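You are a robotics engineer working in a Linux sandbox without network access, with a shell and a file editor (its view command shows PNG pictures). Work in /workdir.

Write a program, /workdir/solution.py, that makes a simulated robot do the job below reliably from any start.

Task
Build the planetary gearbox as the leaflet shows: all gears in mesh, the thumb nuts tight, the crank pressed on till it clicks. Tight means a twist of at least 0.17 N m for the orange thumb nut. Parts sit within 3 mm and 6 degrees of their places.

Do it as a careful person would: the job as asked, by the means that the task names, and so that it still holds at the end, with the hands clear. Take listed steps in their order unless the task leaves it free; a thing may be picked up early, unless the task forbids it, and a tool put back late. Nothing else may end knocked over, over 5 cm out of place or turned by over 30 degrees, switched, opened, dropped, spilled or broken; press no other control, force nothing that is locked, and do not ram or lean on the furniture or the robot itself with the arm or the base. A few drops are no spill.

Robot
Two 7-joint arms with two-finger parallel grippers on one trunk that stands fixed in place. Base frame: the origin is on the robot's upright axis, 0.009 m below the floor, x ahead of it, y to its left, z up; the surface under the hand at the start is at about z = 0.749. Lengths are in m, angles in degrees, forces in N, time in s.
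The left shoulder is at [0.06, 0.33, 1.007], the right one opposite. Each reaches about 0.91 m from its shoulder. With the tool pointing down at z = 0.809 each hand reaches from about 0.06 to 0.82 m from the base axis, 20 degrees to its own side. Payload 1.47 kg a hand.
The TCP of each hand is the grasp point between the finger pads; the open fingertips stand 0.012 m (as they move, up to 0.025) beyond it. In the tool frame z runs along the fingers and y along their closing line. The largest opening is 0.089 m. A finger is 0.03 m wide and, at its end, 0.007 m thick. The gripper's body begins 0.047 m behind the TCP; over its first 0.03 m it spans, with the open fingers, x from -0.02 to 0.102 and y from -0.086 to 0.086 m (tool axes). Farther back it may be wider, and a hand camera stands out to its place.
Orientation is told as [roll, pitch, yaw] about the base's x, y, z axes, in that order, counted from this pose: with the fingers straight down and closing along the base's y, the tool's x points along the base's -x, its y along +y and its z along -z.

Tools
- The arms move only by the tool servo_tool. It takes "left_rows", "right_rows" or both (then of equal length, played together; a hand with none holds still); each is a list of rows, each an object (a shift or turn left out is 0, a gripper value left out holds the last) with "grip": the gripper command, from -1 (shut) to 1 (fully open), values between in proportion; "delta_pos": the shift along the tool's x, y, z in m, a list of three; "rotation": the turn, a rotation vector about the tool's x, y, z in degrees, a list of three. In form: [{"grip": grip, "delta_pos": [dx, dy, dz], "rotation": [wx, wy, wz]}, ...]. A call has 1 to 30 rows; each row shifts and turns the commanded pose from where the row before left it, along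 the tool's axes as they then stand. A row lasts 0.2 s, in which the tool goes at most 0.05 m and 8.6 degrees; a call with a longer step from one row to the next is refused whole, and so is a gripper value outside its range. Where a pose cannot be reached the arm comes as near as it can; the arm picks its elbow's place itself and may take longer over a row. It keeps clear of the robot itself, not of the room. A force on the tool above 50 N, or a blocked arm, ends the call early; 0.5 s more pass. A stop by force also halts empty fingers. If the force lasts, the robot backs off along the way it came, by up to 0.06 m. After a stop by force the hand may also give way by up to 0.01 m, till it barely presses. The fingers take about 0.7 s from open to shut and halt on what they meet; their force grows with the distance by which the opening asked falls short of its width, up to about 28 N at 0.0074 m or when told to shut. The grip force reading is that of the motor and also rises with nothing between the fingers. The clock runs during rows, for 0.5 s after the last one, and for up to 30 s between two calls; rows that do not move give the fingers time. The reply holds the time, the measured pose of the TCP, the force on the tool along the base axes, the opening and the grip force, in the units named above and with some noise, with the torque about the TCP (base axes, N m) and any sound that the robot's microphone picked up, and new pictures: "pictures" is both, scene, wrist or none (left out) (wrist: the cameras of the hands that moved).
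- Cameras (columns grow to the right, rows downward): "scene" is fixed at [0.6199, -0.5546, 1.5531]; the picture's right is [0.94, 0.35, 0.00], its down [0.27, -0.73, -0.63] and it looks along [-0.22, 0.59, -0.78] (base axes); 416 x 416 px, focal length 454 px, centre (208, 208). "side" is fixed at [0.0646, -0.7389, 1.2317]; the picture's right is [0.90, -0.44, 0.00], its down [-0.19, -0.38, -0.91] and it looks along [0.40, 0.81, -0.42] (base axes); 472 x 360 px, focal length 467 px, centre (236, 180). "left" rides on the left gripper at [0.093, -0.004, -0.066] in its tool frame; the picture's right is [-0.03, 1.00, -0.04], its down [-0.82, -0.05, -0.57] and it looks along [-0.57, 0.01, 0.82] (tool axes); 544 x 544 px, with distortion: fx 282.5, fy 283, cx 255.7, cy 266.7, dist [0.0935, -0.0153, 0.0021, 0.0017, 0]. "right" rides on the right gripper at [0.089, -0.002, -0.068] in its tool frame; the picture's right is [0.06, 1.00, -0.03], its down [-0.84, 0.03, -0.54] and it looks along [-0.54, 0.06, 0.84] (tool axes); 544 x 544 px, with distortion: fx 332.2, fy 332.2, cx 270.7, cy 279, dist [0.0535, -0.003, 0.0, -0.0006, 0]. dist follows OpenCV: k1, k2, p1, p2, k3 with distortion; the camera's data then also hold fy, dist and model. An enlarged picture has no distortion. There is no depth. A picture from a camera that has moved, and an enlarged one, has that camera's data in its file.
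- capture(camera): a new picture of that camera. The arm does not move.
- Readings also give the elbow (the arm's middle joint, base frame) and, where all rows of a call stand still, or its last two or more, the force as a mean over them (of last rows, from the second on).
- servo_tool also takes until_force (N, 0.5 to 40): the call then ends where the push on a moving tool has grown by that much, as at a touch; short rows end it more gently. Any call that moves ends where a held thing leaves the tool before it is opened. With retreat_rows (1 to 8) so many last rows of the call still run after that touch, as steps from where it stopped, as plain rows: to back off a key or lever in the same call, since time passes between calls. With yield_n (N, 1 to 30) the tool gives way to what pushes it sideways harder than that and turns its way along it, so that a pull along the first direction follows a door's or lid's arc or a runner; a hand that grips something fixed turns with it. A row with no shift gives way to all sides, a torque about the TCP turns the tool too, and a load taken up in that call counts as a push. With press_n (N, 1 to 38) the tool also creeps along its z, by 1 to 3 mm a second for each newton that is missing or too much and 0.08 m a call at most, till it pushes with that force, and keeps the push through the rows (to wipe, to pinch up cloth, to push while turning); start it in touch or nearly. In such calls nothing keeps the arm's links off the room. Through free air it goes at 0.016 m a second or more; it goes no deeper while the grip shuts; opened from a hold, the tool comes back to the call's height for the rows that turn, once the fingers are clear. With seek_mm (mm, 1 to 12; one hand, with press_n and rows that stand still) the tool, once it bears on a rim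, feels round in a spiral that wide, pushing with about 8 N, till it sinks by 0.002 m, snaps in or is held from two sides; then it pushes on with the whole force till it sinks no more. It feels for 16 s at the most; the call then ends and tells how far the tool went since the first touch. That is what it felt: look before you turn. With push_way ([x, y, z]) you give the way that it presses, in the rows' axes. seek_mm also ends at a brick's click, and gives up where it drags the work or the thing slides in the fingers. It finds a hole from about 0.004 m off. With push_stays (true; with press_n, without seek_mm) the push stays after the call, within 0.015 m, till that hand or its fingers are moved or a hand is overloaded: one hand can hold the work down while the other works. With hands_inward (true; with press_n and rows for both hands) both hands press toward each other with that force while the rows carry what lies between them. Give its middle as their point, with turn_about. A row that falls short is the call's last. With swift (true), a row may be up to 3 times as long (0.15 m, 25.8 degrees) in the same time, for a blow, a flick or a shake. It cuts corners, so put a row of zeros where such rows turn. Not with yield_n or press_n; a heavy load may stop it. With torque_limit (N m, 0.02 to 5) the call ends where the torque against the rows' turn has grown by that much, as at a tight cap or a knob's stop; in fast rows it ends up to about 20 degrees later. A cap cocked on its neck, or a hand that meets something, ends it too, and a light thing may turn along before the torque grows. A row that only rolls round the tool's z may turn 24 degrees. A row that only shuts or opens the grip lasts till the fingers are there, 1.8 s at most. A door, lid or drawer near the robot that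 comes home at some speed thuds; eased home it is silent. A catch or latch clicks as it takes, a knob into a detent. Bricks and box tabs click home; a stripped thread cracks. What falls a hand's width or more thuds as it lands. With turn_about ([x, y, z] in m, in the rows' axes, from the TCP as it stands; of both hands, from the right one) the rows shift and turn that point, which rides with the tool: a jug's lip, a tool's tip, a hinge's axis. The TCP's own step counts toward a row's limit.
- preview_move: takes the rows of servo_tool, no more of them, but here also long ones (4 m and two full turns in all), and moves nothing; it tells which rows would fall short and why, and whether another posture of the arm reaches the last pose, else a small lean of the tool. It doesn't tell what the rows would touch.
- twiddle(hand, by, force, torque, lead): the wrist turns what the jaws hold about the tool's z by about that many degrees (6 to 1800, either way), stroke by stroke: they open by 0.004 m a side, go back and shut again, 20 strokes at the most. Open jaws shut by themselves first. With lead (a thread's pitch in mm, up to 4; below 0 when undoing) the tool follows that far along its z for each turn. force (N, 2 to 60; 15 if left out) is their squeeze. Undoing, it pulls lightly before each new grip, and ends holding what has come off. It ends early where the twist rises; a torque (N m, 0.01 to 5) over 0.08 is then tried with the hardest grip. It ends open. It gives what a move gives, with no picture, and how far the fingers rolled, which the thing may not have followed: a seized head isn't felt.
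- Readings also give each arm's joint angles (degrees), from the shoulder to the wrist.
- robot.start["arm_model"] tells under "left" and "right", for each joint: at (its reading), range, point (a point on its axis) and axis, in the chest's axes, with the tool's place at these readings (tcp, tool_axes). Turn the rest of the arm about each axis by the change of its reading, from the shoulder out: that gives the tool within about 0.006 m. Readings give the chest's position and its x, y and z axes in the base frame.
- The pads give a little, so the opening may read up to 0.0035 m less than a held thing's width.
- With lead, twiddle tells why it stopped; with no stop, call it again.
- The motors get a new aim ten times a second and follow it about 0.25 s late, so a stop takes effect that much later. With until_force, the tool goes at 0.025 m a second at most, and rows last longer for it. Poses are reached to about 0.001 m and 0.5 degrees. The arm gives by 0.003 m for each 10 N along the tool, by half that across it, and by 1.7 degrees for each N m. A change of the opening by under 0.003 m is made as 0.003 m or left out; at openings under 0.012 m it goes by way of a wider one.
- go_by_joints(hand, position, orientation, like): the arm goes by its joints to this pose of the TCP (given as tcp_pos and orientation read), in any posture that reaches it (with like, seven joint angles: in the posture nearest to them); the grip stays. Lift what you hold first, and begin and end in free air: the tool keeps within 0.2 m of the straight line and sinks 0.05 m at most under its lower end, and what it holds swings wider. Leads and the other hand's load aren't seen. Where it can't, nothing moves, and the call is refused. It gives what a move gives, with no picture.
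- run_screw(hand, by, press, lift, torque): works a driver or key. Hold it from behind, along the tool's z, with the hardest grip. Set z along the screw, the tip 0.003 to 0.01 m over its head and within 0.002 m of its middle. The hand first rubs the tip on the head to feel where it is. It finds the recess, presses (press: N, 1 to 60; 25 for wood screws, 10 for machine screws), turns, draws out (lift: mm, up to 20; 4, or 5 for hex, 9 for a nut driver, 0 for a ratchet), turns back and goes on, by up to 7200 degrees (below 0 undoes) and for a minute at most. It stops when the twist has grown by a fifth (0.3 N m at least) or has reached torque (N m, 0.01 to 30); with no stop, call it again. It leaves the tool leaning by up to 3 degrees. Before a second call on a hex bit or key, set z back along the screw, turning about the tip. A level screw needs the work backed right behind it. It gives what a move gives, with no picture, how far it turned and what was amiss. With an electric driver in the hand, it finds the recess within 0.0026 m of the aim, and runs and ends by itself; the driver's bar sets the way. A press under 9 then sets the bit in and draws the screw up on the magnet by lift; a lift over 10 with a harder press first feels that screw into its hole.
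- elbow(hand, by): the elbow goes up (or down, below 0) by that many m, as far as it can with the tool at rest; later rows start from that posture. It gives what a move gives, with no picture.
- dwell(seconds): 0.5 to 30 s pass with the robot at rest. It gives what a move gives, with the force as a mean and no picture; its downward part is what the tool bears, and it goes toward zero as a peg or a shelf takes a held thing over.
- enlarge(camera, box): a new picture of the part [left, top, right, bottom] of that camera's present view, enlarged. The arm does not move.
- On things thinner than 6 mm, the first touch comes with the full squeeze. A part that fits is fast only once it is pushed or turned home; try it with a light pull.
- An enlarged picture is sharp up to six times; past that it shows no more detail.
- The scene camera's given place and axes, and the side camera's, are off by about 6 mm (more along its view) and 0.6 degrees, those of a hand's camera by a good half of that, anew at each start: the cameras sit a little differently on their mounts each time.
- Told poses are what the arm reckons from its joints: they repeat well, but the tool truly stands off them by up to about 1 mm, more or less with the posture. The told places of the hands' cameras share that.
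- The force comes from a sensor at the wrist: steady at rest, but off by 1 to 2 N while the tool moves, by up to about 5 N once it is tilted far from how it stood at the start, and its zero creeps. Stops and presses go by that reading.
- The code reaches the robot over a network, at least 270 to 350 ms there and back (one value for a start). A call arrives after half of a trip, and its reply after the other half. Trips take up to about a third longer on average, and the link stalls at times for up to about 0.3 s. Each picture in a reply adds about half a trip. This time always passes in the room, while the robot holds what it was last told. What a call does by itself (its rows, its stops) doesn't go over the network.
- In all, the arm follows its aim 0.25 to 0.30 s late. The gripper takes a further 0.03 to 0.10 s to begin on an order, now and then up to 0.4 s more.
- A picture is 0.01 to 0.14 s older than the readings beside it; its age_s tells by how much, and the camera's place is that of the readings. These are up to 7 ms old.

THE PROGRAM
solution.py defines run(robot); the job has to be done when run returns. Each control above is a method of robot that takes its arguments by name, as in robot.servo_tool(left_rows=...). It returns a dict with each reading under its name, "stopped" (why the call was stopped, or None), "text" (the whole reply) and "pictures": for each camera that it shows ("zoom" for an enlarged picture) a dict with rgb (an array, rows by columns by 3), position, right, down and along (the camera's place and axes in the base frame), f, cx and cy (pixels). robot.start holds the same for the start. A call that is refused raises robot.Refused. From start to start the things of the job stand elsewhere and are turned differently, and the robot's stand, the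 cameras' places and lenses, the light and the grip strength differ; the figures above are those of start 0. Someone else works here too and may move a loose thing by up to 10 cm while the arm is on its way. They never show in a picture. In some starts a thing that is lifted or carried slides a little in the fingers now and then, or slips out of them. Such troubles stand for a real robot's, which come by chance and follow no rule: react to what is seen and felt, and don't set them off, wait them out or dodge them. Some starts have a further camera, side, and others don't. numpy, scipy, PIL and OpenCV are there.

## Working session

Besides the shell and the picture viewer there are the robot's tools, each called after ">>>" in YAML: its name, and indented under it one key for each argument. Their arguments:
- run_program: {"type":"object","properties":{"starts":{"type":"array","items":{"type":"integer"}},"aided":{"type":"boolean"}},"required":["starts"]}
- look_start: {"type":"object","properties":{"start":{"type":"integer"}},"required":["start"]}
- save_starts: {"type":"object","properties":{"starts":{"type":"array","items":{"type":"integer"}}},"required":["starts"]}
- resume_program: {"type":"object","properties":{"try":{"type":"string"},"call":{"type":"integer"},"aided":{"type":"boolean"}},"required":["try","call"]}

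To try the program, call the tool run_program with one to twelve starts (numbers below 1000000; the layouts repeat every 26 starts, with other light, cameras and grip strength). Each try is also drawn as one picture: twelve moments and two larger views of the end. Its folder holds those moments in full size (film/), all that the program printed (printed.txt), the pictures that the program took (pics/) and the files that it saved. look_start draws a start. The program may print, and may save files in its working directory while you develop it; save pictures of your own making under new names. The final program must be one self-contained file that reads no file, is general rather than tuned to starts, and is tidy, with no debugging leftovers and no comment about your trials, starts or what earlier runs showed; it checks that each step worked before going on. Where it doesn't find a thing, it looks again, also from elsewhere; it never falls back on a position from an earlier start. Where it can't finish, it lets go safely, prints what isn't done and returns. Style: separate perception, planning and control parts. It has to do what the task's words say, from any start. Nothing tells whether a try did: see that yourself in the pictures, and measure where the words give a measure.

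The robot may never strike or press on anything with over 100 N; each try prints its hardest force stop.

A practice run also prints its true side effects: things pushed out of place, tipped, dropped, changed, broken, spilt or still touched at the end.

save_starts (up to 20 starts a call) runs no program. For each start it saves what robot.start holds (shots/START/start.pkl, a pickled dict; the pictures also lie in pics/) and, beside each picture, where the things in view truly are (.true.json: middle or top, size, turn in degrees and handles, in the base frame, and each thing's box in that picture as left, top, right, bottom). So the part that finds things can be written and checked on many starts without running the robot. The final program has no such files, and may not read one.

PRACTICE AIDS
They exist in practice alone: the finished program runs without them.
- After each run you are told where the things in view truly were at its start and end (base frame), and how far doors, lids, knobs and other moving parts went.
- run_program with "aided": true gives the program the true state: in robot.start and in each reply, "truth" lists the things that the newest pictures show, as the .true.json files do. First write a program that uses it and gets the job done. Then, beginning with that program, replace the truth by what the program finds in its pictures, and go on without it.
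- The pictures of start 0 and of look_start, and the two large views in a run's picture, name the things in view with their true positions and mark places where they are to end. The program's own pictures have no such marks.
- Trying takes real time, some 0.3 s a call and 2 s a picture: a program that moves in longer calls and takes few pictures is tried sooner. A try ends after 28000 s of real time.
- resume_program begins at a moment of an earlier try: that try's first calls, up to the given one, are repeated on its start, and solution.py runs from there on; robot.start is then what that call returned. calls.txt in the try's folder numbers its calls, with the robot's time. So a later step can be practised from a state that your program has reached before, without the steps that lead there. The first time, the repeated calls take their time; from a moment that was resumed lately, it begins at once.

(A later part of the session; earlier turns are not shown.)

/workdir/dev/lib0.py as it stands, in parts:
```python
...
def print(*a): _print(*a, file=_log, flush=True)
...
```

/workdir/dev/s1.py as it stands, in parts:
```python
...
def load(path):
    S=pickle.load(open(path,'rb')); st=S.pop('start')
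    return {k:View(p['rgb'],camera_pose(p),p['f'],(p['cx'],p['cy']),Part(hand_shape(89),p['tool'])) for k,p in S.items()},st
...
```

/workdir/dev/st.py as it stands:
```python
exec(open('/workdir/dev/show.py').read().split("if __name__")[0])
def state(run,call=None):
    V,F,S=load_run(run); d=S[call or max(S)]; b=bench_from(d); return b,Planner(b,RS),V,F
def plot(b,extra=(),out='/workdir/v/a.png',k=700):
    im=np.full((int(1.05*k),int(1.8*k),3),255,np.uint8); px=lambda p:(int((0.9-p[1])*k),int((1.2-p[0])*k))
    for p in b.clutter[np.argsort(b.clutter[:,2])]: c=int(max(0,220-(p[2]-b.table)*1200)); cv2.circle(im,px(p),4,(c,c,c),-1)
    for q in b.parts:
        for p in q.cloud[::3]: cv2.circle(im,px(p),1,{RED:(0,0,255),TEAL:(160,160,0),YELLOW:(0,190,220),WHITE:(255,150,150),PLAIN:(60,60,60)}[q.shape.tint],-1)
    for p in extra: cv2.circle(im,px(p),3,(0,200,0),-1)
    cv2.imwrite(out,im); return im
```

```bash
cd /workdir && cat src/80_job.py && cat dev/m1.py dev/R2 dev/hook.py
```

```text
# ----------------------------------------------------------------------------------------------------------------
# The job: building
# ----------------------------------------------------------------------------------------------------------------

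ATTEMPTS = 9
PRESS_FORCE = 39
PRESS_GAP = {BEARING: 11.5 * MM, CRANK: 0.0}  # the fingertips straddle a bearing's pin
THREAD_PITCH = 1 * MM
SNUG, TIGHT, TIGHT_ENOUGH = 0.1, 0.23, 0.2  # twists in N m; the job asks for 0.17


class Builder(Scout):
    def __init__(self, robot):
        super().__init__(robot)
        self.seat = None

    def pick(self, part, transfer, refuge):
        arm = self.call(transfer.reach)
        self.find_part(part, part.pose @ transfer.grasp.tool)
        arm.open_to(transfer.opening)
        tool = part.pose @ transfer.grasp.tool
        self.go(raised(tool, part.cloud[:, 2].max() - tool[2, 3] + 0.04))
        if arm.lower(tool, 4, step=5 * MM) or arm.height < tool[2, 3] + 1.5 * MM:
            arm.shut()
        if abs(arm.gap - transfer.grasp.width) > 2.5 * MM:
            arm.open_to(transfer.opening)
            arm.back_off(raised(arm.aim, 0.015))
            self.bench.lose(part, part.middle)
            self.fail(tool, f'the {part.shape.name} is not between the fingers as planned')
        held = shift(place_of(inverse(arm.pose) @ tool) * [1, 0, 1]) @ inverse(transfer.grasp.tool)
        arm.load = Load(part, held, arm.gap, refuge)
        if self.bench.is_astray(part):
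            self.lift_out(part)
        else:
            self.find_load(AS_GRASPED)

    def lift_out(self, part):
        """Draws a part gently up out of the gearbox, and lets go of it if it is caught there."""
        arm = self.arm
        clear = raised(arm.aim, max(self.bench.table + 0.095 - part.bottom, 0.01))
        for _ in range(4):
            if arm.move(clear, step=4 * MM, until_force=3):
                return
            if length(arm.force) > 6:
                break
            clear = shift(1 * MM * arm.force * [1, 1, 0]) @ clear
        self.let_go()
        self.bench.lose(part, part.middle)
        self.fail(clear, f'the {part.shape.name} is caught in the gearbox')

    def let_go(self, spare=LETTING_GO):
        arm = self.arm
        self.bench.put(arm.load.part, arm.pose @ arm.load.held)
        arm.open_to(arm.load.width + spare)

    def set_down(self):
        """Puts what the hand holds on the bench. A part that is set down askew settles on its foot."""
        arm = self.arm
        part, held, _, goal = arm.load
        tool = goal @ inverse(held)
        self.go(raised(tool, 0.03))
        arm.lower(raised(tool, -0.5 * MM), 3, step=2.5 * MM)
        settles = 5 < tilt_of(goal) < 45
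        self.let_go(2.5 * LETTING_GO if settles else LETTING_GO)
        if tilt_of(goal) < 45:
            part.pose = level([*place_of(part.pose)[:2], self.bench.table], yaw_of(part.pose))
        if settles:
            arm.back_off(arm.aim @ shift(-0.03 * UP))

    def shift_part(self, part, transfer):
        self.pick(part, transfer, transfer.goal)
        self.set_down()

    def shift_any(self, parts):
        """Sets the first of the parts that can be got at down where it is handier. Tells whether there was one."""
        for part in parts:
            transfer = self.planner.handier(part, self.seat.point)
            if transfer:
                self.shift_part(part, transfer)
                return True
        return False

    def free_hand(self):
        """After a setback: sets down what the hand still holds, and looks for whatever has gone missing."""
        arm = self.arm
        if arm.holding:
            self.set_down()
        elif arm.load:
            self.bench.lose(arm.load.part, place_of(arm.pose @ arm.load.held))
            arm.load = None
        for _ in range(2 * bool(self.bench.last_seen)):
            self.search()

    def draw_base_near(self):
        """Moves the base a little if the arms can't work over all its studs."""
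        for _ in range(ATTEMPTS):
            goal, blocking = self.planner.nearer_base()
            if not self.shift_any(blocking):
                break
        transfer = goal is not None and not blocking and self.planner.fitting(self.bench.base, [goal])
        if transfer:
            self.shift_part(self.bench.base, transfer)

    def take_out(self, strays):
        """Takes a fallen part out of the gearbox; where it can't be got at, the last part built in has to go first."""
        built = self.bench.built
        if not self.shift_any(strays):
            if not built or built[-1].shape in (BEARING, NUT):
                raise Setback(f'the {strays[0].shape.name} can not be got out of the gearbox')
            built.pop().host = None
            self.seat = next_seat(self.bench)

    def fetch(self, seat):
        """Picks up a part for a seat, after standing it upright, bringing it nearer or making room round it where
        that is needed."""
        bench, planner = self.bench, self.planner
        for _ in range(5):
            parts = sorted(bench.loose(seat.shape), key=lambda part: length(part.middle - seat.point))
            plans = [(part, transfer) for part in parts if (transfer := planner.fitting(part, seat.goals()))]
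            if plans:
                part, transfer = min(plans, key=lambda plan: plan[1].cost - 0.3 * (plan[1].reach is self.arm.reach))
                self.pick(part, transfer, part.pose)
                return part, transfer
            beside = [other for part in parts for other in bench.near(part.middle, part.shape.radius + 0.02, part)]
            if not self.shift_any(parts + [other for other in beside if other in bench.loose()]):
                break
        raise Setback(f'no {seat.shape.name} can be got at')

    def insert(self, seat, yaw):
        """Takes the held part over its seat, and eases it down till it is home or has to be pressed or screwed."""
        arm = self.arm
        self.go(level(seat.at_height(seat.hover), yaw) @ inverse(arm.load.held))
        self.find_load()
        self.find_gears()
        hover = level(seat.at_height(seat.hover), seat.yaw_near(yaw)) @ inverse(arm.load.held)
        if length(place_of(hover) - place_of(arm.aim)) > 8 * MM:
            self.go(hover)
            self.find_load()
        if seat.shape.footprint < 0.06:
            self.find_pin(seat)
        start, deepest, best_aim = seat.entry + 4 * MM, np.inf, np.eye(4)
        for nudge in seat.nudges():
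            if tilt_of(arm.load.held) < 174:
                break
            first, *lead, last = (pose @ best_aim @ nudge @ inverse(arm.load.held)
                                  for pose in seat.way_in(seat.yaw_near(yaw), start))
            arm.move(raised(first, max(0.0, arm.height - first[2, 3] - 5 * MM)), first, step=5 * MM, until_force=5)
            if all(arm.lower(pose) for pose in lead):
                arm.sink(last)
            height = seat.release + arm.height - last[2, 3]
            if seat.release - 2.8 * MM < height < seat.catch + 1.5 * MM:
                self.let_go()
                return
            if not seat.catch < height < seat.entry + 4 * MM:
                break
            if height < deepest - 0.6 * MM:
                deepest, best_aim = height, best_aim @ nudge
            start = height + 2.5 * MM
            arm.move(raised(arm.aim, 2.5 * MM))
            self.find_load()
        arm.back_off(raised(arm.aim, max(0.0, hover[2, 3] - arm.height)))
        self.fail(raised(hover, seat.release - seat.hover), f'the {seat.shape.name} does not go in')

    def press_home(self, part, seat, tool):
        """Presses a part down its pin with the fingertips; in the grip it would slip and cock. The fingers come to
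        their gap by opening, or they would take the load for a grasp and squeeze."""
        arm, gap = self.arm, PRESS_GAP[part.shape]
        reach_down = HOLDS[part.shape][0].high * MM + fingertip(gap)
        touching = placed(tool, place_of(part.pose) + reach_down * UP)
        over = raised(touching, max(self.bench.table + seat.entry + fingertip(gap) - touching[2, 3], 0) + 4 * MM)
        home = seat.point[2] + reach_down
        arm.back_off(over)
        arm.send([grip_row(max(gap - 4 * MM, 0)), grip_row(gap)])
        if not arm.lower(raised(over, home - over[2, 3] - 3 * MM), step=1.5 * MM):
            arm.press(PRESS_FORCE)
            seat.is_fast |= arm.clicked or part.shape is not CRANK
        part.pose = raised(part.pose, seat.point[2] + max(arm.height - home, 0) - part.pose[2, 3])
        arm.back_off(raised(over, arm.height + 12 * MM - over[2, 3]), gap=gap + 4 * MM)

    def screw_on(self, nut, seat, tool):
        """Turns a nut down stroke by stroke, and tightens it where it gets snug. Tells whether it is tight."""
        arm, gap = self.arm, (HOLDS[NUT][0].width + 9) * MM
        back, onward = self.planner.swing_room(arm.reach, tool, gap, nut)
        stroke, way = max(onward - back, NUT.period), nut.pose[2, 3] - seat.point[2]
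        angle = descent = 0
        arm.lower(tool, 4, step=5 * MM)
        for _ in range(0, 12 * 360, stroke):
            start = raised(tool, -min(descent, way))
            arm.roll(start @ turn(z=angle), back - angle, gap=gap)
            free = arm.roll(raised(start, -1.2 * THREAD_PITCH) @ turn(z=back), stroke, gap=0.0,
                            torque_limit=SNUG if descent > way - 2 * THREAD_PITCH else 1.5 * SNUG)
            turned_by = (yaw_of(start @ turn(z=back)) - yaw_of(arm.pose) + 15) % 360 - 15
            angle, descent = back + turned_by, descent + THREAD_PITCH * turned_by / 360
            if not free:
                run_up = NUT.period * min(3, round(turned_by / NUT.period))
                arm.roll(arm.aim, -run_up, gap=gap)
                if self.tighten():
                    return True
                angle = back + (yaw_of(start @ turn(z=back)) - yaw_of(arm.pose) + 30) % 360 - 30
        arm.open_to(gap)
        return False

    def tighten(self):
        """Turns a nut on in small steps, as long as the twist keeps growing, and tells whether it got tight. Before
        the whole gearbox begins to turn along, the hand bears down on it."""
        arm = self.arm
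        gap, slack, twists = arm.gap, arm.twist, [0.0] * 4
        arm.shut()
        for step in range(24):
            arm.follow([raised(arm.aim, -3 * MM * (step == 13)) @ turn(z=3)])
            twists = twists[1:] + [arm.twist - slack]
            if np.mean(twists) > TIGHT or (step > 10 and np.mean(twists) < SNUG / 2):
                break
        arm.open_to(gap)
        return np.mean(twists) - (arm.twist - slack) / 2 > TIGHT_ENOUGH

    def fasten(self, part, seat, resumed):
        """Presses or screws home a part that sits on its pin, and notes whether it was felt or heard to get there."""
        yaw, grasp = yaw_of(nearest_alike(part.shape, part.pose, seat.transfer.goal)), seat.transfer.grasp
        tool = level(place_of(part.pose), yaw) @ grasp.tool
        if resumed:
            self.call(seat.transfer.reach).open_to(grasp.width + LETTING_GO)
            self.go(raised(tool, 0.035))
        if part.shape is NUT:
            seat.is_fast = self.screw_on(part, seat, tool)
            part.pose = self.arm.pose @ inverse(grasp.tool)
        else:
            self.press_home(part, seat, tool)

    def place(self, seat, part):
        """One attempt to fill a seat, or to finish with the part that an earlier attempt has left in it."""
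        resumed = part is not None
        if not resumed:
            part, seat.transfer = self.fetch(seat)
            seat.is_fast = seat.catch == seat.height
            self.insert(seat, yaw_of(seat.transfer.goal))
        if seat.catch > seat.height:
            self.fasten(part, seat, resumed)
        self.inspect(part)
        seat.checks += 1
        if part.shape is NUT or not seat.holds(part):
            self.find_gears()
        if not (seat.is_fast and seat.holds(part)):
            raise Setback(f'the {part.shape.name} is not home')
        self.bench.settle(part, seat)
        self.seat = next_seat(self.bench)

    def advance(self):
        """Fills the next seat, unless something has to be taken out of the gearbox first."""
        bench, seat = self.bench, self.seat
        if not bench.loose(seat.shape):
            self.search()
        occupant = seat.occupant() if seat.transfer else None
        strays = [part for part in bench.loose() if part is not occupant and bench.is_astray(part)]
        if strays:
            self.take_out(sorted(strays, key=lambda part: -part.bottom))
        else:
            self.place(seat, occupant)

    def persist(self, step):
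        """Does a step, and after each setback frees the hand and does it anew."""
        for attempts_left in reversed(range(ATTEMPTS)):
            try:
                self.free_hand()
                return step()
            except Setback:
                if not attempts_left:
                    raise

    def build(self):
        self.seat = next_seat(self.bench)
        self.persist(self.draw_base_near)
        for _ in range(4 * sum(KIT.values())):
            self.persist(self.advance)
            if self.seat is None:
                return
        raise Setback('parts keep falling into the gearbox')

    def withdraw(self):
        """Sets down what the hand holds and takes it clear of the bench."""
        if self.arm.holding:
            self.persist(self.free_hand)
        self.arm.load = None
        self.park(self.arm)


def run(robot):
    builder = Builder(robot)
    try:
        builder.survey()
        builder.build()
        print('The gearbox is built.')
    except (Setback, robot.Refused) as reason:
        print(f'Stopped, because {reason}. Not built in: {builder.bench.left_over()}.')
    try:
        builder.withdraw()
    except (Setback, robot.Refused) as reason:
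        print(f'The hand may not be clear, because {reason}.')
exec(open('/workdir/dev/st.py').read())
import re
np.set_printoptions(precision=2,suppress=True)
for run in sys.argv[1:]:
    V,F,S=load_run(run); R={}
    for l in open('/workdir/runs/%s/log.txt'%run):
        m=re.match(r'(\d+)/\d+ +servo (.) (\d+) (?:\{.*?\})? *\[(.*?)\] \[(.*?)\]',l)
        if m: R[int(m[1])]=(m[2],int(m[3]),np.array(m[4].split(),float),np.array(m[5].split(),float))
    for side in 'lr':
        D=[];D2=[]
        for i,v in V.items():
            if i>130 and i-1 in R and R[i-1][0]==side==v['side'][0]:
                _,n,p,o=R[i-1]; T=shift(p*MM+[0,0,v['table']])@turn(*Rotation.from_euler('xyz',o,degrees=True).as_rotvec(degrees=True))@FINGERS_DOWN
                d=inverse(T)@v['tool']; (D if n==1 else D2).append(np.r_[place_of(d)*1e3,turn_of(d)])
        print(run,side,len(D),np.median(D,0),np.std(D,0)[:4],'| moving',np.median(D2,0)[:3],np.std(D2,0)[:3])
#!/usr/bin/env python3
import sys,glob,re,numpy as np
for d in sorted(glob.glob('/workdir/runs/%s*'%sys.argv[1]),key=lambda d:int(d.split('start')[1])):
    t=open(d+'/log.txt').read()
    for seg in re.split(r'\n(?=\d+/\d+ INSERT)',t)[1:]:
        L=seg.split('\n'); tr=[]
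        for i,l in enumerate(L):
            if 'SUNK' in l:
                m=re.search(r'\} \[(.*?)\] \[(.*?)\]',L[i-1]); tr.append((np.array(m[1].split(),float),float(m[2].split()[2]),float(l.split()[-1])))
        if len(tr)>1:
            a=np.radians(tr[0][1]); X=np.array([-np.cos(a),-np.sin(a)]); Y=np.array([-np.sin(a),np.cos(a)])
            print(d.split('start')[-1],seg.split('/')[0],re.search(r'seat:(.*?)\[',seg)[1][-7:],re.search(r'servo (.)',seg)[1],'%.0f'%tr[0][1],' '.join('(%.1f,%.1f)%.1f'%((p-tr[0][0])[:2]@X,(p-tr[0][0])[:2]@Y,s) for p,y,s in tr).replace('(0.0,0.0)','').replace('(-0.0,0.0)','').replace('(0.0,-0.0)','').replace('(-0.0,-0.0)',''))


# ======== development hook ========
import pickle, time, os, sys, traceback, builtins, base64, zlib
np.set_printoptions(precision=1, suppress=True, linewidth=220)
_log = open('log.txt', 'w'); _S = dict(calls=0, clock=0, views=0, job=None, t0=time.time(), seat=0)
def log(*a): builtins.print('%d/%.0f' % (_S['calls'], _S['clock']), *a, file=_log, flush=True)
def P_(p): return '(%.1f %.1f %.1f y%.1f t%.1f)' % (*(place_of(p)[:2] * 1e3), (p[2, 3] - (_S['job'].bench.table or 0)) * 1e3, yaw_of(p), min(tilt_of(p), 180 - tilt_of(p)))
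def wrap_robot(robot):
    for name in ('servo_tool', 'enlarge', 'capture', 'twiddle', 'dwell', 'preview_move', 'go_by_joints', 'elbow'):
        def make(name, f):
            def g(**k):
                r = f(**k); _S['calls'] += 1; _S['clock'] = r.get('clock', _S['clock'])
                if name == 'enlarge': _S['pic'] = r['pictures']['zoom']; _S['truth'] = r.get('truth'); return r
                side = k.get('hand') or ('left' if 'left_rows' in k else 'right')
                extra = [l for l in r['text'].split('\n') if l and not l.startswith(('left_', 'right_', 'chest', 'clock')) and 'joints allow' not in l]
                extra = [l.replace('the force on the tool changed by as much as was asked; the commanded pose now lies on the row\'s line, as far along as the tool got', 'TOUCH') for l in extra]
                if side + '_tcp_pos' in r:
                    log('    ', name[:5], side[0], len(k.get(side + '_rows', [])), {a: b for a, b in k.items() if 'rows' not in a and a != 'hand'} or '',
                        (np.array(r[side + '_tcp_pos']) - [0, 0, getattr(getattr(_S['job'],'bench',None),'table',0) or 0]) * 1e3, np.array(r[side + '_orientation']), 'F', np.array(r[side + '_wrist_force']), 'T%.2f' % r[side + '_wrist_torque'][2], 'gap%.1f' % (r[side + '_finger_gap'] * 1e3), *extra, 'J', *np.round(r[side + '_joint angles']).astype(int))
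                return r
            return g
        setattr(robot, name, make(name, getattr(robot, name)))
def traced(owner, name, show=None, before=None):
    f = getattr(owner, name) if owner else globals()[name]
    def g(*a, **k):
        if before: before(*a, **k)
        r = f(*a, **k)
        if show: show(r, *a, **k)
        return r
    if owner: setattr(owner, name, g)
    else: globals()[name] = g
_fits = open('fits.pkl', 'wb')
def _looked(v, arm, *a, **k):
    _S['views'] += 1; v.id = _S['calls']
    pickle.dump(('view', v.id, dict(jpg=cv2.imencode('.jpg', _S['pic']['rgb'][..., ::-1], [1, 95, cv2.IMWRITE_JPEG_SAMPLING_FACTOR, 0x111111])[1], camera=v.camera, focal=v.focal, centre=v.centre + .5, tool=arm.pose, gap=arm.gap, side=arm.side, truth=_S['truth'], table=_S['job'].bench.table)), _fits); _fits.flush()
def _refined(r, views, shape, pose, spread, prior=None, axes=None, others=(), radius=None):
    if sys._getframe(2).f_code.co_name in ('<genexpr>', 'locate') and _S.get('in_locate'): return
    _note(r, views, shape, pose, others)
def _note(r, views, shape, pose, others):
    log('  fit', [v.id for v in views], shape.name, P_(r.pose), 'd', (place_of(r.pose) - place_of(pose)) * 1e3, 'dy%.1f' % wrap(yaw_of(r.pose) - yaw_of(pose), shape.period or 1e-3), 's%.2f' % r.score)
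    pickle.dump(('fit', [v.id for v in views], dict(shape=shape.name, pose=r.pose, guess=pose, score=r.score, cameras=[v.camera for v in views], others=[(o.shape.name, o.pose) for o in others])), _fits); _fits.flush()
def _located(r, view, shape, guesses, radius, spread, others=()):
    _S['in_locate'] = False; _note(r, [view], shape, guesses[0], others)
traced(Arm, 'look', _looked); traced(None, 'refine', _refined); traced(None, 'locate', _located, lambda *a, **k: _S.update(in_locate=True))
traced(None, 'calibrate', lambda r, v, p: log('CAL', len(v), place_of(r[0]) * 1e3, np.round(turn_of(r[0]), 2).tolist(), np.round(r[1] * 1e3, 2).tolist(), 'scatter %.2f' % r[2]))
def _desc(x):
    if isinstance(x, Part): return x.shape.name + P_(x.pose)
    if isinstance(x, Seat): return 'seat:' + x.shape.name + str((x.point - [0, 0, x.bench.table]) * 1e3)
    if isinstance(x, Transfer): return 'T(%s c%.1f open%.0f goal%s)' % ('L' if x.reach.shoulder[1] > 0 else 'R', x.cost, x.opening * 1e3, P_(x.goal))
    if isinstance(x, np.ndarray) and x.shape == (4, 4): return P_(x)
    return x.name if isinstance(x, Shape) else '%.4f' % x if isinstance(x, float) else getattr(x, 'side', '') if '<' in str(x) else str(x)[:40]
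for _c in Builder.__mro__[:-1]:
    for _n, _f in list(vars(_c).items()):
        if callable(_f) and _n not in ('__init__', 'go', 'go_aloft', 'refit', 'stations', 'call', 'go_to_look', 'fail', 'neighbours', 'sight', 'persist', 'free_hand', 'find_gears', 'advance', 'scan', 'fasten'):
            traced(_c, _n, None, lambda self, *a, _n=_n, **k: log(_n.upper(), *map(_desc, a)))
traced(Bench, 'settle', None, lambda b, p, s: log('SEATED', p.shape.name, (place_of(p.pose) - s.point) * 1e3, 't%.1f' % tilt_of(p.pose)))
traced(Arm, 'sink', lambda r, *a, **k: log('SUNK %.1f' % (r * 1e3)))
Setback.__init__ = lambda self, *a: (log('SETBACK', *a), Exception.__init__(self, *a))[1]
def _dump(job):
    b = job.bench
    return dict(table=b.table, clutter=b.clutter.astype(np.float16), extent=b.extent, parts=[(p.shape.name, p.pose, b.parts.index(p.host) if p.host else None) for p in b.parts],
                arms=[(a.mount, a.mount_error, a.table, a.aim, a.load and (b.parts.index(a.load.part), a.load.held, a.load.width)) for a in job.arms], arm=job.arms.index(job.arm), built=[b.parts.index(p) for p in b.built], seat=_S['seat'], start=_S['start'])
def checkpoint(job, *a):
    job.arm.robot.dwell(seconds=0.5)
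    pickle.dump(('state', _S['calls'], _dump(job)), _fits); _fits.flush(); log('CHECKPOINT', _S['calls'], 'seat', _S['seat'], 'wall %.0f' % (time.time() - _S['t0']))
def _restore(job, d):
    b = job.bench; by = {s.name: s for s in KIT}
    b.table, b.clutter, b.extent = d['table'], d['clutter'].astype(float), d['extent']; b.parts = [Part(by[n], p) for n, p, h in d['parts']]
    for p, (n, _, h) in zip(b.parts, d['parts']): p.host = None if h is None else b.parts[h]
    order = lambda p: (p.pose[2, 3] > b.table + .058, [BEARING, CARRIER, None, RING, PLANET, SUN, SPACER, BRIDGE, NUT, CRANK].index(None if p.host.shape is CARRIER else p.shape), b.parts.index(p.host))
    b.built = [b.parts[i] for i in d['built']] if 'built' in d else sorted((p for p in b.parts if p.host), key=order)
    for a, v in zip(job.arms, d['arms']):
        a.mount, a.mount_error, a.table, a.aim, l = v; a.load = l and Load(b.parts[l[0]], *l[1:])
    job.arm = job.arms[d['arm']]
_init = Builder.__init__
def _init2(self, robot): _S['job'] = self; _init(self, robot)
Builder.__init__ = _init2
_persist = Builder.persist
def _persist2(self, step):
    if step.__name__ in ('advance',):
        _S['seat'] = len(self.bench.built); checkpoint(self)
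        if _S['seat'] >= STOP: raise SystemExit
        if 'experiment' in globals(): experiment(self)
    return _persist(self, step)
Builder.persist = _persist2
_run = run
def run(robot):
    wrap_robot(robot)
    if STATE:
        d = _S['state'] = pickle.loads(zlib.decompress(base64.b64decode(STATE))); _S['calls'] = d['calls']
        pics = {k: dict(p, rgb=np.zeros((544, 544, 3), np.uint8)) for k, p in d['start']['pictures'].items()}
        robot.start = {**d['start'], **robot.start, 'pictures': pics}
        Builder.survey = lambda self: _restore(self, d); Builder.draw_base_near = lambda self: None
    _S['start'] = dict(robot.start, pictures={k: dict(p, rgb=None) for k, p in robot.start['pictures'].items()}, truth=None, text='')
    try: _run(robot)
    except SystemExit: pass
    except Exception: log(traceback.format_exc()); builtins.print('CRASH', traceback.format_exc()[-300:])
    log('END wall %.0f' % (time.time() - _S['t0']))
```

```bash
cd /workdir && ls runs/043_start38 && ls runs/043_start38/pics | head -30 && head -30 runs/043_start38/log.txt | cut -c1-200 && python3 dev/m1.py 043_start38 043_start19 043_start20 043_start23 043_start28 043_start26 043_start27
```

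```text
calls.txt
film
film.png
fits.pkl
log.txt
pics
printed.txt
solution.py
000_left.json
000_left.png
000_right.json
000_right.png
000_scene.json
000_scene.png
000_side.json
000_side.png
001_left.json
001_left.png
002_left.json
002_left.png
003_left.json
003_left.png
004_left.json
004_left.png
005_right.json
005_right.png
007_right.json
007_right.png
008_right.json
008_right.png
009_right.json
009_right.png
015_zoom.json
015_zoom.png
017_zoom.json
017_zoom.png
018_zoom.json
018_zoom.png
1/1      servo l 1 {'pictures': 'wrist'} [ 426.3  180.3 1057.9] [-0.1  0.   0. ] F [-0.1  0.1  0. ] T0.00 gap88.9 J 73 -23 -42 118 -15 80 -144
2/2      servo l 1 {'pictures': 'wrist'} [ 426.3  180.3 1057.9] [-0.1  0.   0. ] F [-0.2 -0.1 -0.1] T0.00 gap88.9 J 73 -23 -42 118 -15 80 -144
3/3      servo l 1 {'pictures': 'wrist'} [ 426.3  180.3 1057.9] [-0.1  0.   0. ] F [ 0.  -0.3 -0.1] T0.00 gap88.9 J 73 -23 -42 118 -15 80 -144
4/4      servo l 1 {'pictures': 'wrist'} [ 426.3  180.3 1057.9] [-0.1  0.   0. ] F [-0.1  0.   0. ] T0.00 gap88.9 J 73 -23 -42 118 -15 80 -144
5/6      servo r 1 {'pictures': 'wrist'} [ 479.2 -283.8 1031.9] [-0.1 -0.1  0. ] F [ 0.  -0.1  0.1] T0.00 gap88.9 J 90 -37 -65 116 -33 83 -145
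6/7      servo r 1 {'pictures': 'wrist'} [ 479.2 -283.8 1031.9] [-0.1 -0.1  0. ] F [ 0.  -0.3 -0.1] T0.00 gap88.9 J 90 -37 -65 116 -33 83 -145
7/8      servo r 1 {'pictures': 'wrist'} [ 479.2 -283.8 1031.9] [-0.1 -0.1  0. ] F [-0.1 -0.1 -0.1] T0.00 gap88.9 J 90 -37 -65 116 -33 83 -145
8/9      servo r 1 {'pictures': 'wrist'} [ 479.2 -283.8 1031.9] [-0.1 -0.1  0. ] F [ 0.1  0.1 -0.2] T0.00 gap88.9 J 90 -37 -65 116 -33 83 -145
8/9 SURVEY
8/9 PARK left
9/15      servo l 25  [ 299.6  500.4 1119.8] [  0.    0.2 149.9] F [-0.3 -0.1 -0.5] T0.00 gap88.9 J 14 -43 -30 122 -20 97 -41
9/15 PARK right
10/21      servo r 26  [ 299.5 -499.4 1120.1] [   0.    -0.2 -149.9] F [0.  0.  0.1] T0.00 gap88.9 J 22 -46 -33 121 -24 100 -36
10/21 SURVEY_FROM (400.0 130.0 1120.0 y-0.0 t20.0) [[ 0.5  0.1  1.2]
 [ 0.7  0.1  1.2]
 [ 0
11/24      servo l 9  [ 400.1  154.5 1119. ] [  0.1  19.9 179.9] F [ 0.1 -0.7  0.7] T0.04 gap88.9 J 14 -33 14 127 -1 67 27
13/26      servo l 2  [ 399.8  105.1 1120.6] [  0.   19.9 179.9] F [-0.1 -0.1  0.4] T0.00 gap88.9 J 14 -28 20 122 -1 68 33
15/26   fit [15] gearbox base (581.9 59.6 -5.4 y100.0 t0.0) d [ 2.9 -5.9 -5.4] dy-20.0 s0.91
16/26   fit [16] ring gear (562.7 283.6 -4.1 y3.2 t0.0) d [ 0.2 -0.9 -4.1] dy3.2 s0.88
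16/26   fit [16] bridge (563.2 284.6 8.6 y3.2 t0.0) d [0.7 0.1 8.6] dy3.2 s0.30
17/26   fit [17] bearing (463.4 63.6 -4.5 y1.6 t0.0) d [ 1.4 -0.4 -4.5] dy-0.0 s0.91
17/26   fit [17] sun gear (462.7 66.9 0.1 y11.8 t0.0) d [0.7 2.9 0.1] dy11.8 s0.10
17/26   fit [17] thumb nut (466.4 63.0 -0.1 y15.7 t0.0) d [ 4.4 -1.  -0.1] dy-14.3 s0.18
18/26   fit [18] bearing (397.3 72.0 -4.4 y14.0 t0.0) d [-0.2 -1.  -4.4] dy-0.0 s0.84
18/26   fit [18] sun gear (394.2 83.8 -0.7 y7.2 t0.0) d [-3.3 10.8 -0.7] dy7.2 s0.13
18/26   fit [18] thumb nut (396.3 75.1 -0.2 y-1.1 t0.0) d [-1.2  2.1 -0.2] dy-1.1 s0.17
19/26   fit [19] planet carrier (359.5 67.7 -1.4 y0.8 t0.0) d [  7.  -17.3  -1.4] dy0.8 s0.14
20/26   fit [20] planet carrier (676.5 186.6 -4.0 y115.8 t0.0) d [19.5 -0.4 -4. ] dy-4.2 s0.98
21/26   fit [21] spacer (530.5 315.8 0.2 y21.1 t0.0) d [-23.   29.8   0.2] dy0.0 s0.14
043_start38 l 26 [ 0.04 -0.32 -0.09  0.13  0.07 -0.02] [0.17 0.13 0.18 0.04] | moving [ 0.06 -0.33  0.02] [0.44 0.47 0.22]
043_start38 r 22 [ 0.16 -0.41  0.63  0.08  0.09 -0.02] [0.17 0.2  0.19 0.05] | moving [ 0.02 -0.36  0.36] [0.41 0.37 0.43]
043_start19 l 14 [-0.22 -0.27  0.25  0.08  0.06 -0.02] [0.18 0.15 0.19 0.04] | moving [-0.17 -0.19  0.39] [0.34 0.36 0.39]
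043_start19 r 23 [ 0.1   0.06 -0.13 -0.    0.06 -0.03] [0.11 0.15 0.2  0.04] | moving [ 0.17 -0.01 -0.03] [0.37 0.33 0.32]
043_start20 l 25 [ 0.23  0.07 -0.01  0.05  0.05 -0.04] [0.15 0.15 0.17 0.05] | moving [ 0.22 -0.13  0.08] [0.39 0.26 0.35]
043_start20 r 14 [ 0.04  0.05  0.13  0.01  0.06 -0.03] [0.18 0.13 0.13 0.05] | moving [0.14 0.06 0.07] [0.42 0.34 0.33]
043_start23 l 47 [-0.37  0.11 -0.29 -0.17 -0.1  -0.02] [0.17 0.22 0.17 0.07] | moving [-0.32  0.24 -0.25] [0.35 0.35 0.33]
043_start23 r 8 [-0.08  0.09 -0.26 -0.17 -0.12 -0.02] [0.15 0.11 0.1  0.09] | moving [-0.41 -0.   -0.2 ] [0.49 0.41 0.33]
043_start28 l 26 [ 0.05 -0.28 -0.23 -0.01 -0.03  0.04] [0.17 0.18 0.21 0.05] | moving [ 0.11 -0.11 -0.16] [0.46 0.34 0.39]
043_start28 r 11 [-0.08  0.17  0.04 -0.03 -0.13 -0.02] [0.2  0.18 0.15 0.06] | moving [-0.15  0.21  0.07] [0.28 0.34 0.25]
043_start26 l 18 [ 0.19 -0.15 -0.19  0.04 -0.11  0.03] [0.16 0.18 0.15 0.06] | moving [ 0.13 -0.18 -0.13] [0.29 0.35 0.28]
043_start26 r 24 [-0.01 -0.05  0.07  0.08 -0.   -0.04] [0.15 0.22 0.19 0.06] | moving [-0.13  0.    0.16] [0.38 0.38 0.25]
043_start27 l 8 [ 0.18  0.07 -0.22 -0.04 -0.01  0.01] [0.16 0.06 0.1  0.04] | moving [ 0.27  0.05 -0.22] [0.67 0.69 0.24]
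043_start27 r 36 [-0.07  0.41 -0.01 -0.04  0.01  0.02] [0.15 0.18 0.17 0.04] | moving [-0.12  0.35 -0.02] [0.48 0.35 0.3 ]
```

```bash
cd /workdir && dev/R2 043; cat dev/st.py | head -40
```

```text
19 457 bridge r -96 16.9 (1.1,1.8)18.7 (-0.8,-0.8)0.1
19 523 umb nut r -141 7.4 (0.5,0.0)7.9 (-0.4,0.2)5.3
20 451 spacer l 172 34.1 (1.3,0.3)35.4 (-0.3,-0.1)-1.4
23 157 carrier l -136 4.4 (0.4,-0.0)4.6 (-0.2,-1.1)4.5 (-0.6,-1.1)-0.5
23 434 spacer l -75 35.7 (-0.9,1.4)37.0 (0.6,-0.7)35.6 (0.4,0.4)35.8 (-1.7,-0.0)37.6 (-0.2,1.4)36.9 (-2.9,-1.0)37.8 (0.6,-1.1)36.6 (-3.8,0.8)38.6
23 513 spacer l -135 35.2 (0.1,0.9)36.4 (-0.9,-0.6)35.9 (-0.2,-0.1)0.4
23 579 bridge l -135 5.8 (-2.1,1.4)0.6
26 161 carrier l 132 4.5 (0.3,-0.1)5.4 (-0.9,-0.3)-0.0
26 385 spacer r -168 35.0 (0.1,0.1)34.9 (-1.2,0.0)0.3
26 454 bridge r -108 17.6 (-0.2,0.5)17.3 (-0.2,-0.3)16.2 (-0.8,-0.9)17.4 (-0.1,0.4)17.5 (-0.8,-0.5)-0.1
27 172 carrier l 119 4.6 (0.3,0.6)4.9 (-0.7,0.4)4.9 (-0.9,-0.4)-0.6
27 385 et gear r -101 2.3 (0.5,0.2)3.8 (-0.3,-0.6)-0.3
27 434 spacer r 119 36.7 (0.7,-0.3)0.9
27 575 umb nut r -76 7.8 (0.6,1.3)8.9 (-0.2,-0.5)5.0
28 403 un gear l 176 15.3 (1.1,0.1)-0.3
29 160 carrier l 168 17.5 (0.3,-0.4)6.2 (0.2,-0.2)5.9 (-0.5,-1.2)5.6 (1.6,0.2)6.2 (0.2,-1.3)5.5 (0.0,-0.8)5.0 (-1.5,-1.5)0.3
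29 576 umb nut r -28 7.7 (-0.6,-0.6)4.7
31 347 et gear l 154 2.9 (1.3,0.5)3.8 (-0.9,0.3)-1.3
32 335 et gear l 137 3.4 (0.0,-1.3)3.2 (-0.8,0.5)-0.4
38 170 carrier l 100 4.7 (-0.6,0.8)0.1
38 382 et gear l 141 3.2 (0.3,-0.7)3.5 (-0.2,-0.2)-0.8
38 512 bridge l 100 2.7 (-0.4,0.7)1.2
38 625 umb nut r -158 8.1 (1.8,-0.1)9.8 (-0.2,-0.4)8.0 (1.3,-0.6)9.5 (0.4,0.8)8.8 (2.6,-1.2)9.4 (-0.4,0.2)7.9 (0.6,-1.8)9.4 (2.2,1.1)9.4
59 421 spacer r -55 34.9 (-1.0,0.6)35.1 (-0.4,-0.8)-0.3
exec(open('/workdir/dev/show.py').read().split("if __name__")[0])
def state(run,call=None):
    V,F,S=load_run(run); d=S[call or max(S)]; b=bench_from(d); return b,Planner(b,RS),V,F
def plot(b,extra=(),out='/workdir/v/a.png',k=700):
    im=np.full((int(1.05*k),int(1.8*k),3),255,np.uint8); px=lambda p:(int((0.9-p[1])*k),int((1.2-p[0])*k))
    for p in b.clutter[np.argsort(b.clutter[:,2])]: c=int(max(0,220-(p[2]-b.table)*1200)); cv2.circle(im,px(p),4,(c,c,c),-1)
    for q in b.parts:
        for p in q.cloud[::3]: cv2.circle(im,px(p),1,{RED:(0,0,255),TEAL:(160,160,0),YELLOW:(0,190,220),WHITE:(255,150,150),PLAIN:(60,60,60)}[q.shape.tint],-1)
    for p in extra: cv2.circle(im,px(p),3,(0,200,0),-1)
    cv2.imwrite(out,im); return im
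```

```bash
cd /workdir && python3 - <<'E'
import json,glob,numpy as np
for s in range(100):
    f=glob.glob('shots/%d/pics/*scene*.true.json'%s) or glob.glob('shots/%d/*scene*.true.json'%s)
    if not f: print('no',s); continue
    things={}
    for g in glob.glob('shots/%d/**/*.true.json'%s,recursive=True):
        d=json.load(open(g)); d=d if isinstance(d,list) else d.get('things',d)
        for t in d: things[t['name']+str(t.get('middle',t.get('top')))]=t
    out=[]
    for t in things.values():
        p=np.array(t.get('middle',t.get('top')))
        dist=min(np.hypot(p[0]-.06,p[1]-.33),np.hypot(p[0]-.06,p[1]+.33))
        if dist>0.80 and any(k in t['name'] for k in ('gear','bearing','nut','spacer','crank','bridge','carrier')): out.append('%s %s d%.3f'%(t['name'],np.round(p,3),dist))
    if out: print(s,s%26,out)
E
cat src/50_reach.py
```

```text
# ----------------------------------------------------------------------------------------------------------------
# Planning: what an arm reaches
# ----------------------------------------------------------------------------------------------------------------

ROW_SHIFT, ROW_TURN = 0.04, 7.5


def hand_pose(point, yaw, lean=0.0):
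    """The tool at a point with its camera looking toward yaw; a lean swings the fingers toward the camera's side."""
    return level(point, yaw) @ turn(y=lean) @ FINGERS_DOWN


class Reach:
    """An arm seen as a shoulder, an elbow above the line to the wrist, and a wrist that can't turn all round."""

    UPPER_ARM, FOREARM, WRIST_OFFSET, HAND, GIRTH = 0.2977, 0.3512, 0.076, 0.247, 0.055

    def __init__(self, shoulder):
        self.shoulder = shoulder

    def bearing(self, point):
        return heading(point - self.shoulder)

    def distance(self, point):
        return length((point - self.shoulder)[:2])

    def coordinates(self, pose):
        """Place, lean (a rotation vector) and twist, which is 0 with the camera away from the shoulder."""
        lean = swing(-UP, pose[:3, 2])
        return np.r_[place_of(pose), lean, wrap(yaw_of(turn(*-lean) @ pose) - self.bearing(place_of(pose)))]

    def pose_at(self, coordinates):
        point, lean, twist = coordinates[:3], coordinates[3:6], coordinates[6]
        return shift(point) @ turn(*lean) @ hand_pose(0, twist + self.bearing(point) + 180)

    def joints(self, pose):
        """The places of the elbow, of the wrist's joint and of the top of the hand."""
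        along = pose[:3, 2]
        top = place_of(pose) - self.HAND * along
        wrist = top - self.WRIST_OFFSET * unit(np.cross(along, toward(self.bearing(top) + 90)))
        span = np.clip(length(wrist - self.shoulder), 0.1, self.UPPER_ARM + self.FOREARM)
        out = (span ** 2 + self.UPPER_ARM ** 2 - self.FOREARM ** 2) / (2 * span)
        line = unit(wrist - self.shoulder)
        rise = np.sqrt(max(self.UPPER_ARM ** 2 - out ** 2, 0)) * unit(UP - line * line[2])
        return self.shoulder + out * line + rise, wrist, top

    def strain(self, pose):
        """0 for an easy pose, 1 or more near a limit and infinite beyond it."""
        _, wrist, top = self.joints(pose)
        along, bearing = pose[:3, 2], self.bearing(top)
        sideways, inward = (np.degrees(np.arcsin(along @ toward(bearing + angle))) for angle in (90, 180))
        shares = np.array([(length(wrist - self.shoulder) - 0.59) / 0.045,
                           (0.3 - min(self.distance(top), self.distance(top * [1, -1, 1]))) / 0.08,
                           (abs(self.coordinates(pose)[6]) + abs(sideways) - 125) / 33,
                           (abs(sideways) - 5) / 35, (inward - 10) / 25])
        return np.inf if shares.max() > 1 else (np.maximum(shares, 0) ** 2).sum()

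    def ease(self, point):
        """The strain of working straight down on a point."""
        return self.strain(hand_pose(point + 0.03 * UP, self.bearing(point) + 180))

    def line(self, start, end, step=ROW_SHIFT):
        """The poses of the rows that lead from one pose to another."""
        first, last = self.coordinates(start), self.coordinates(end)
        count = max(1, int(np.ceil(length(last[:3] - first[:3]) / step - 1e-6)))
        while True:
            poses = [self.pose_at(stage) for stage in np.linspace(first, last, count + 1)]
            widest = max(length(turn_of(inverse(before) @ after)) for before, after in itertools.pairwise(poses))
            if widest <= ROW_TURN:
                return poses[1:]
            count = int(np.ceil(count * widest / ROW_TURN))

Traceback (most recent call last):
  File "<stdin>", line 12, in <module>
IndexError: too many indices for array: array is 0-dimensional, but 1 were indexed
```

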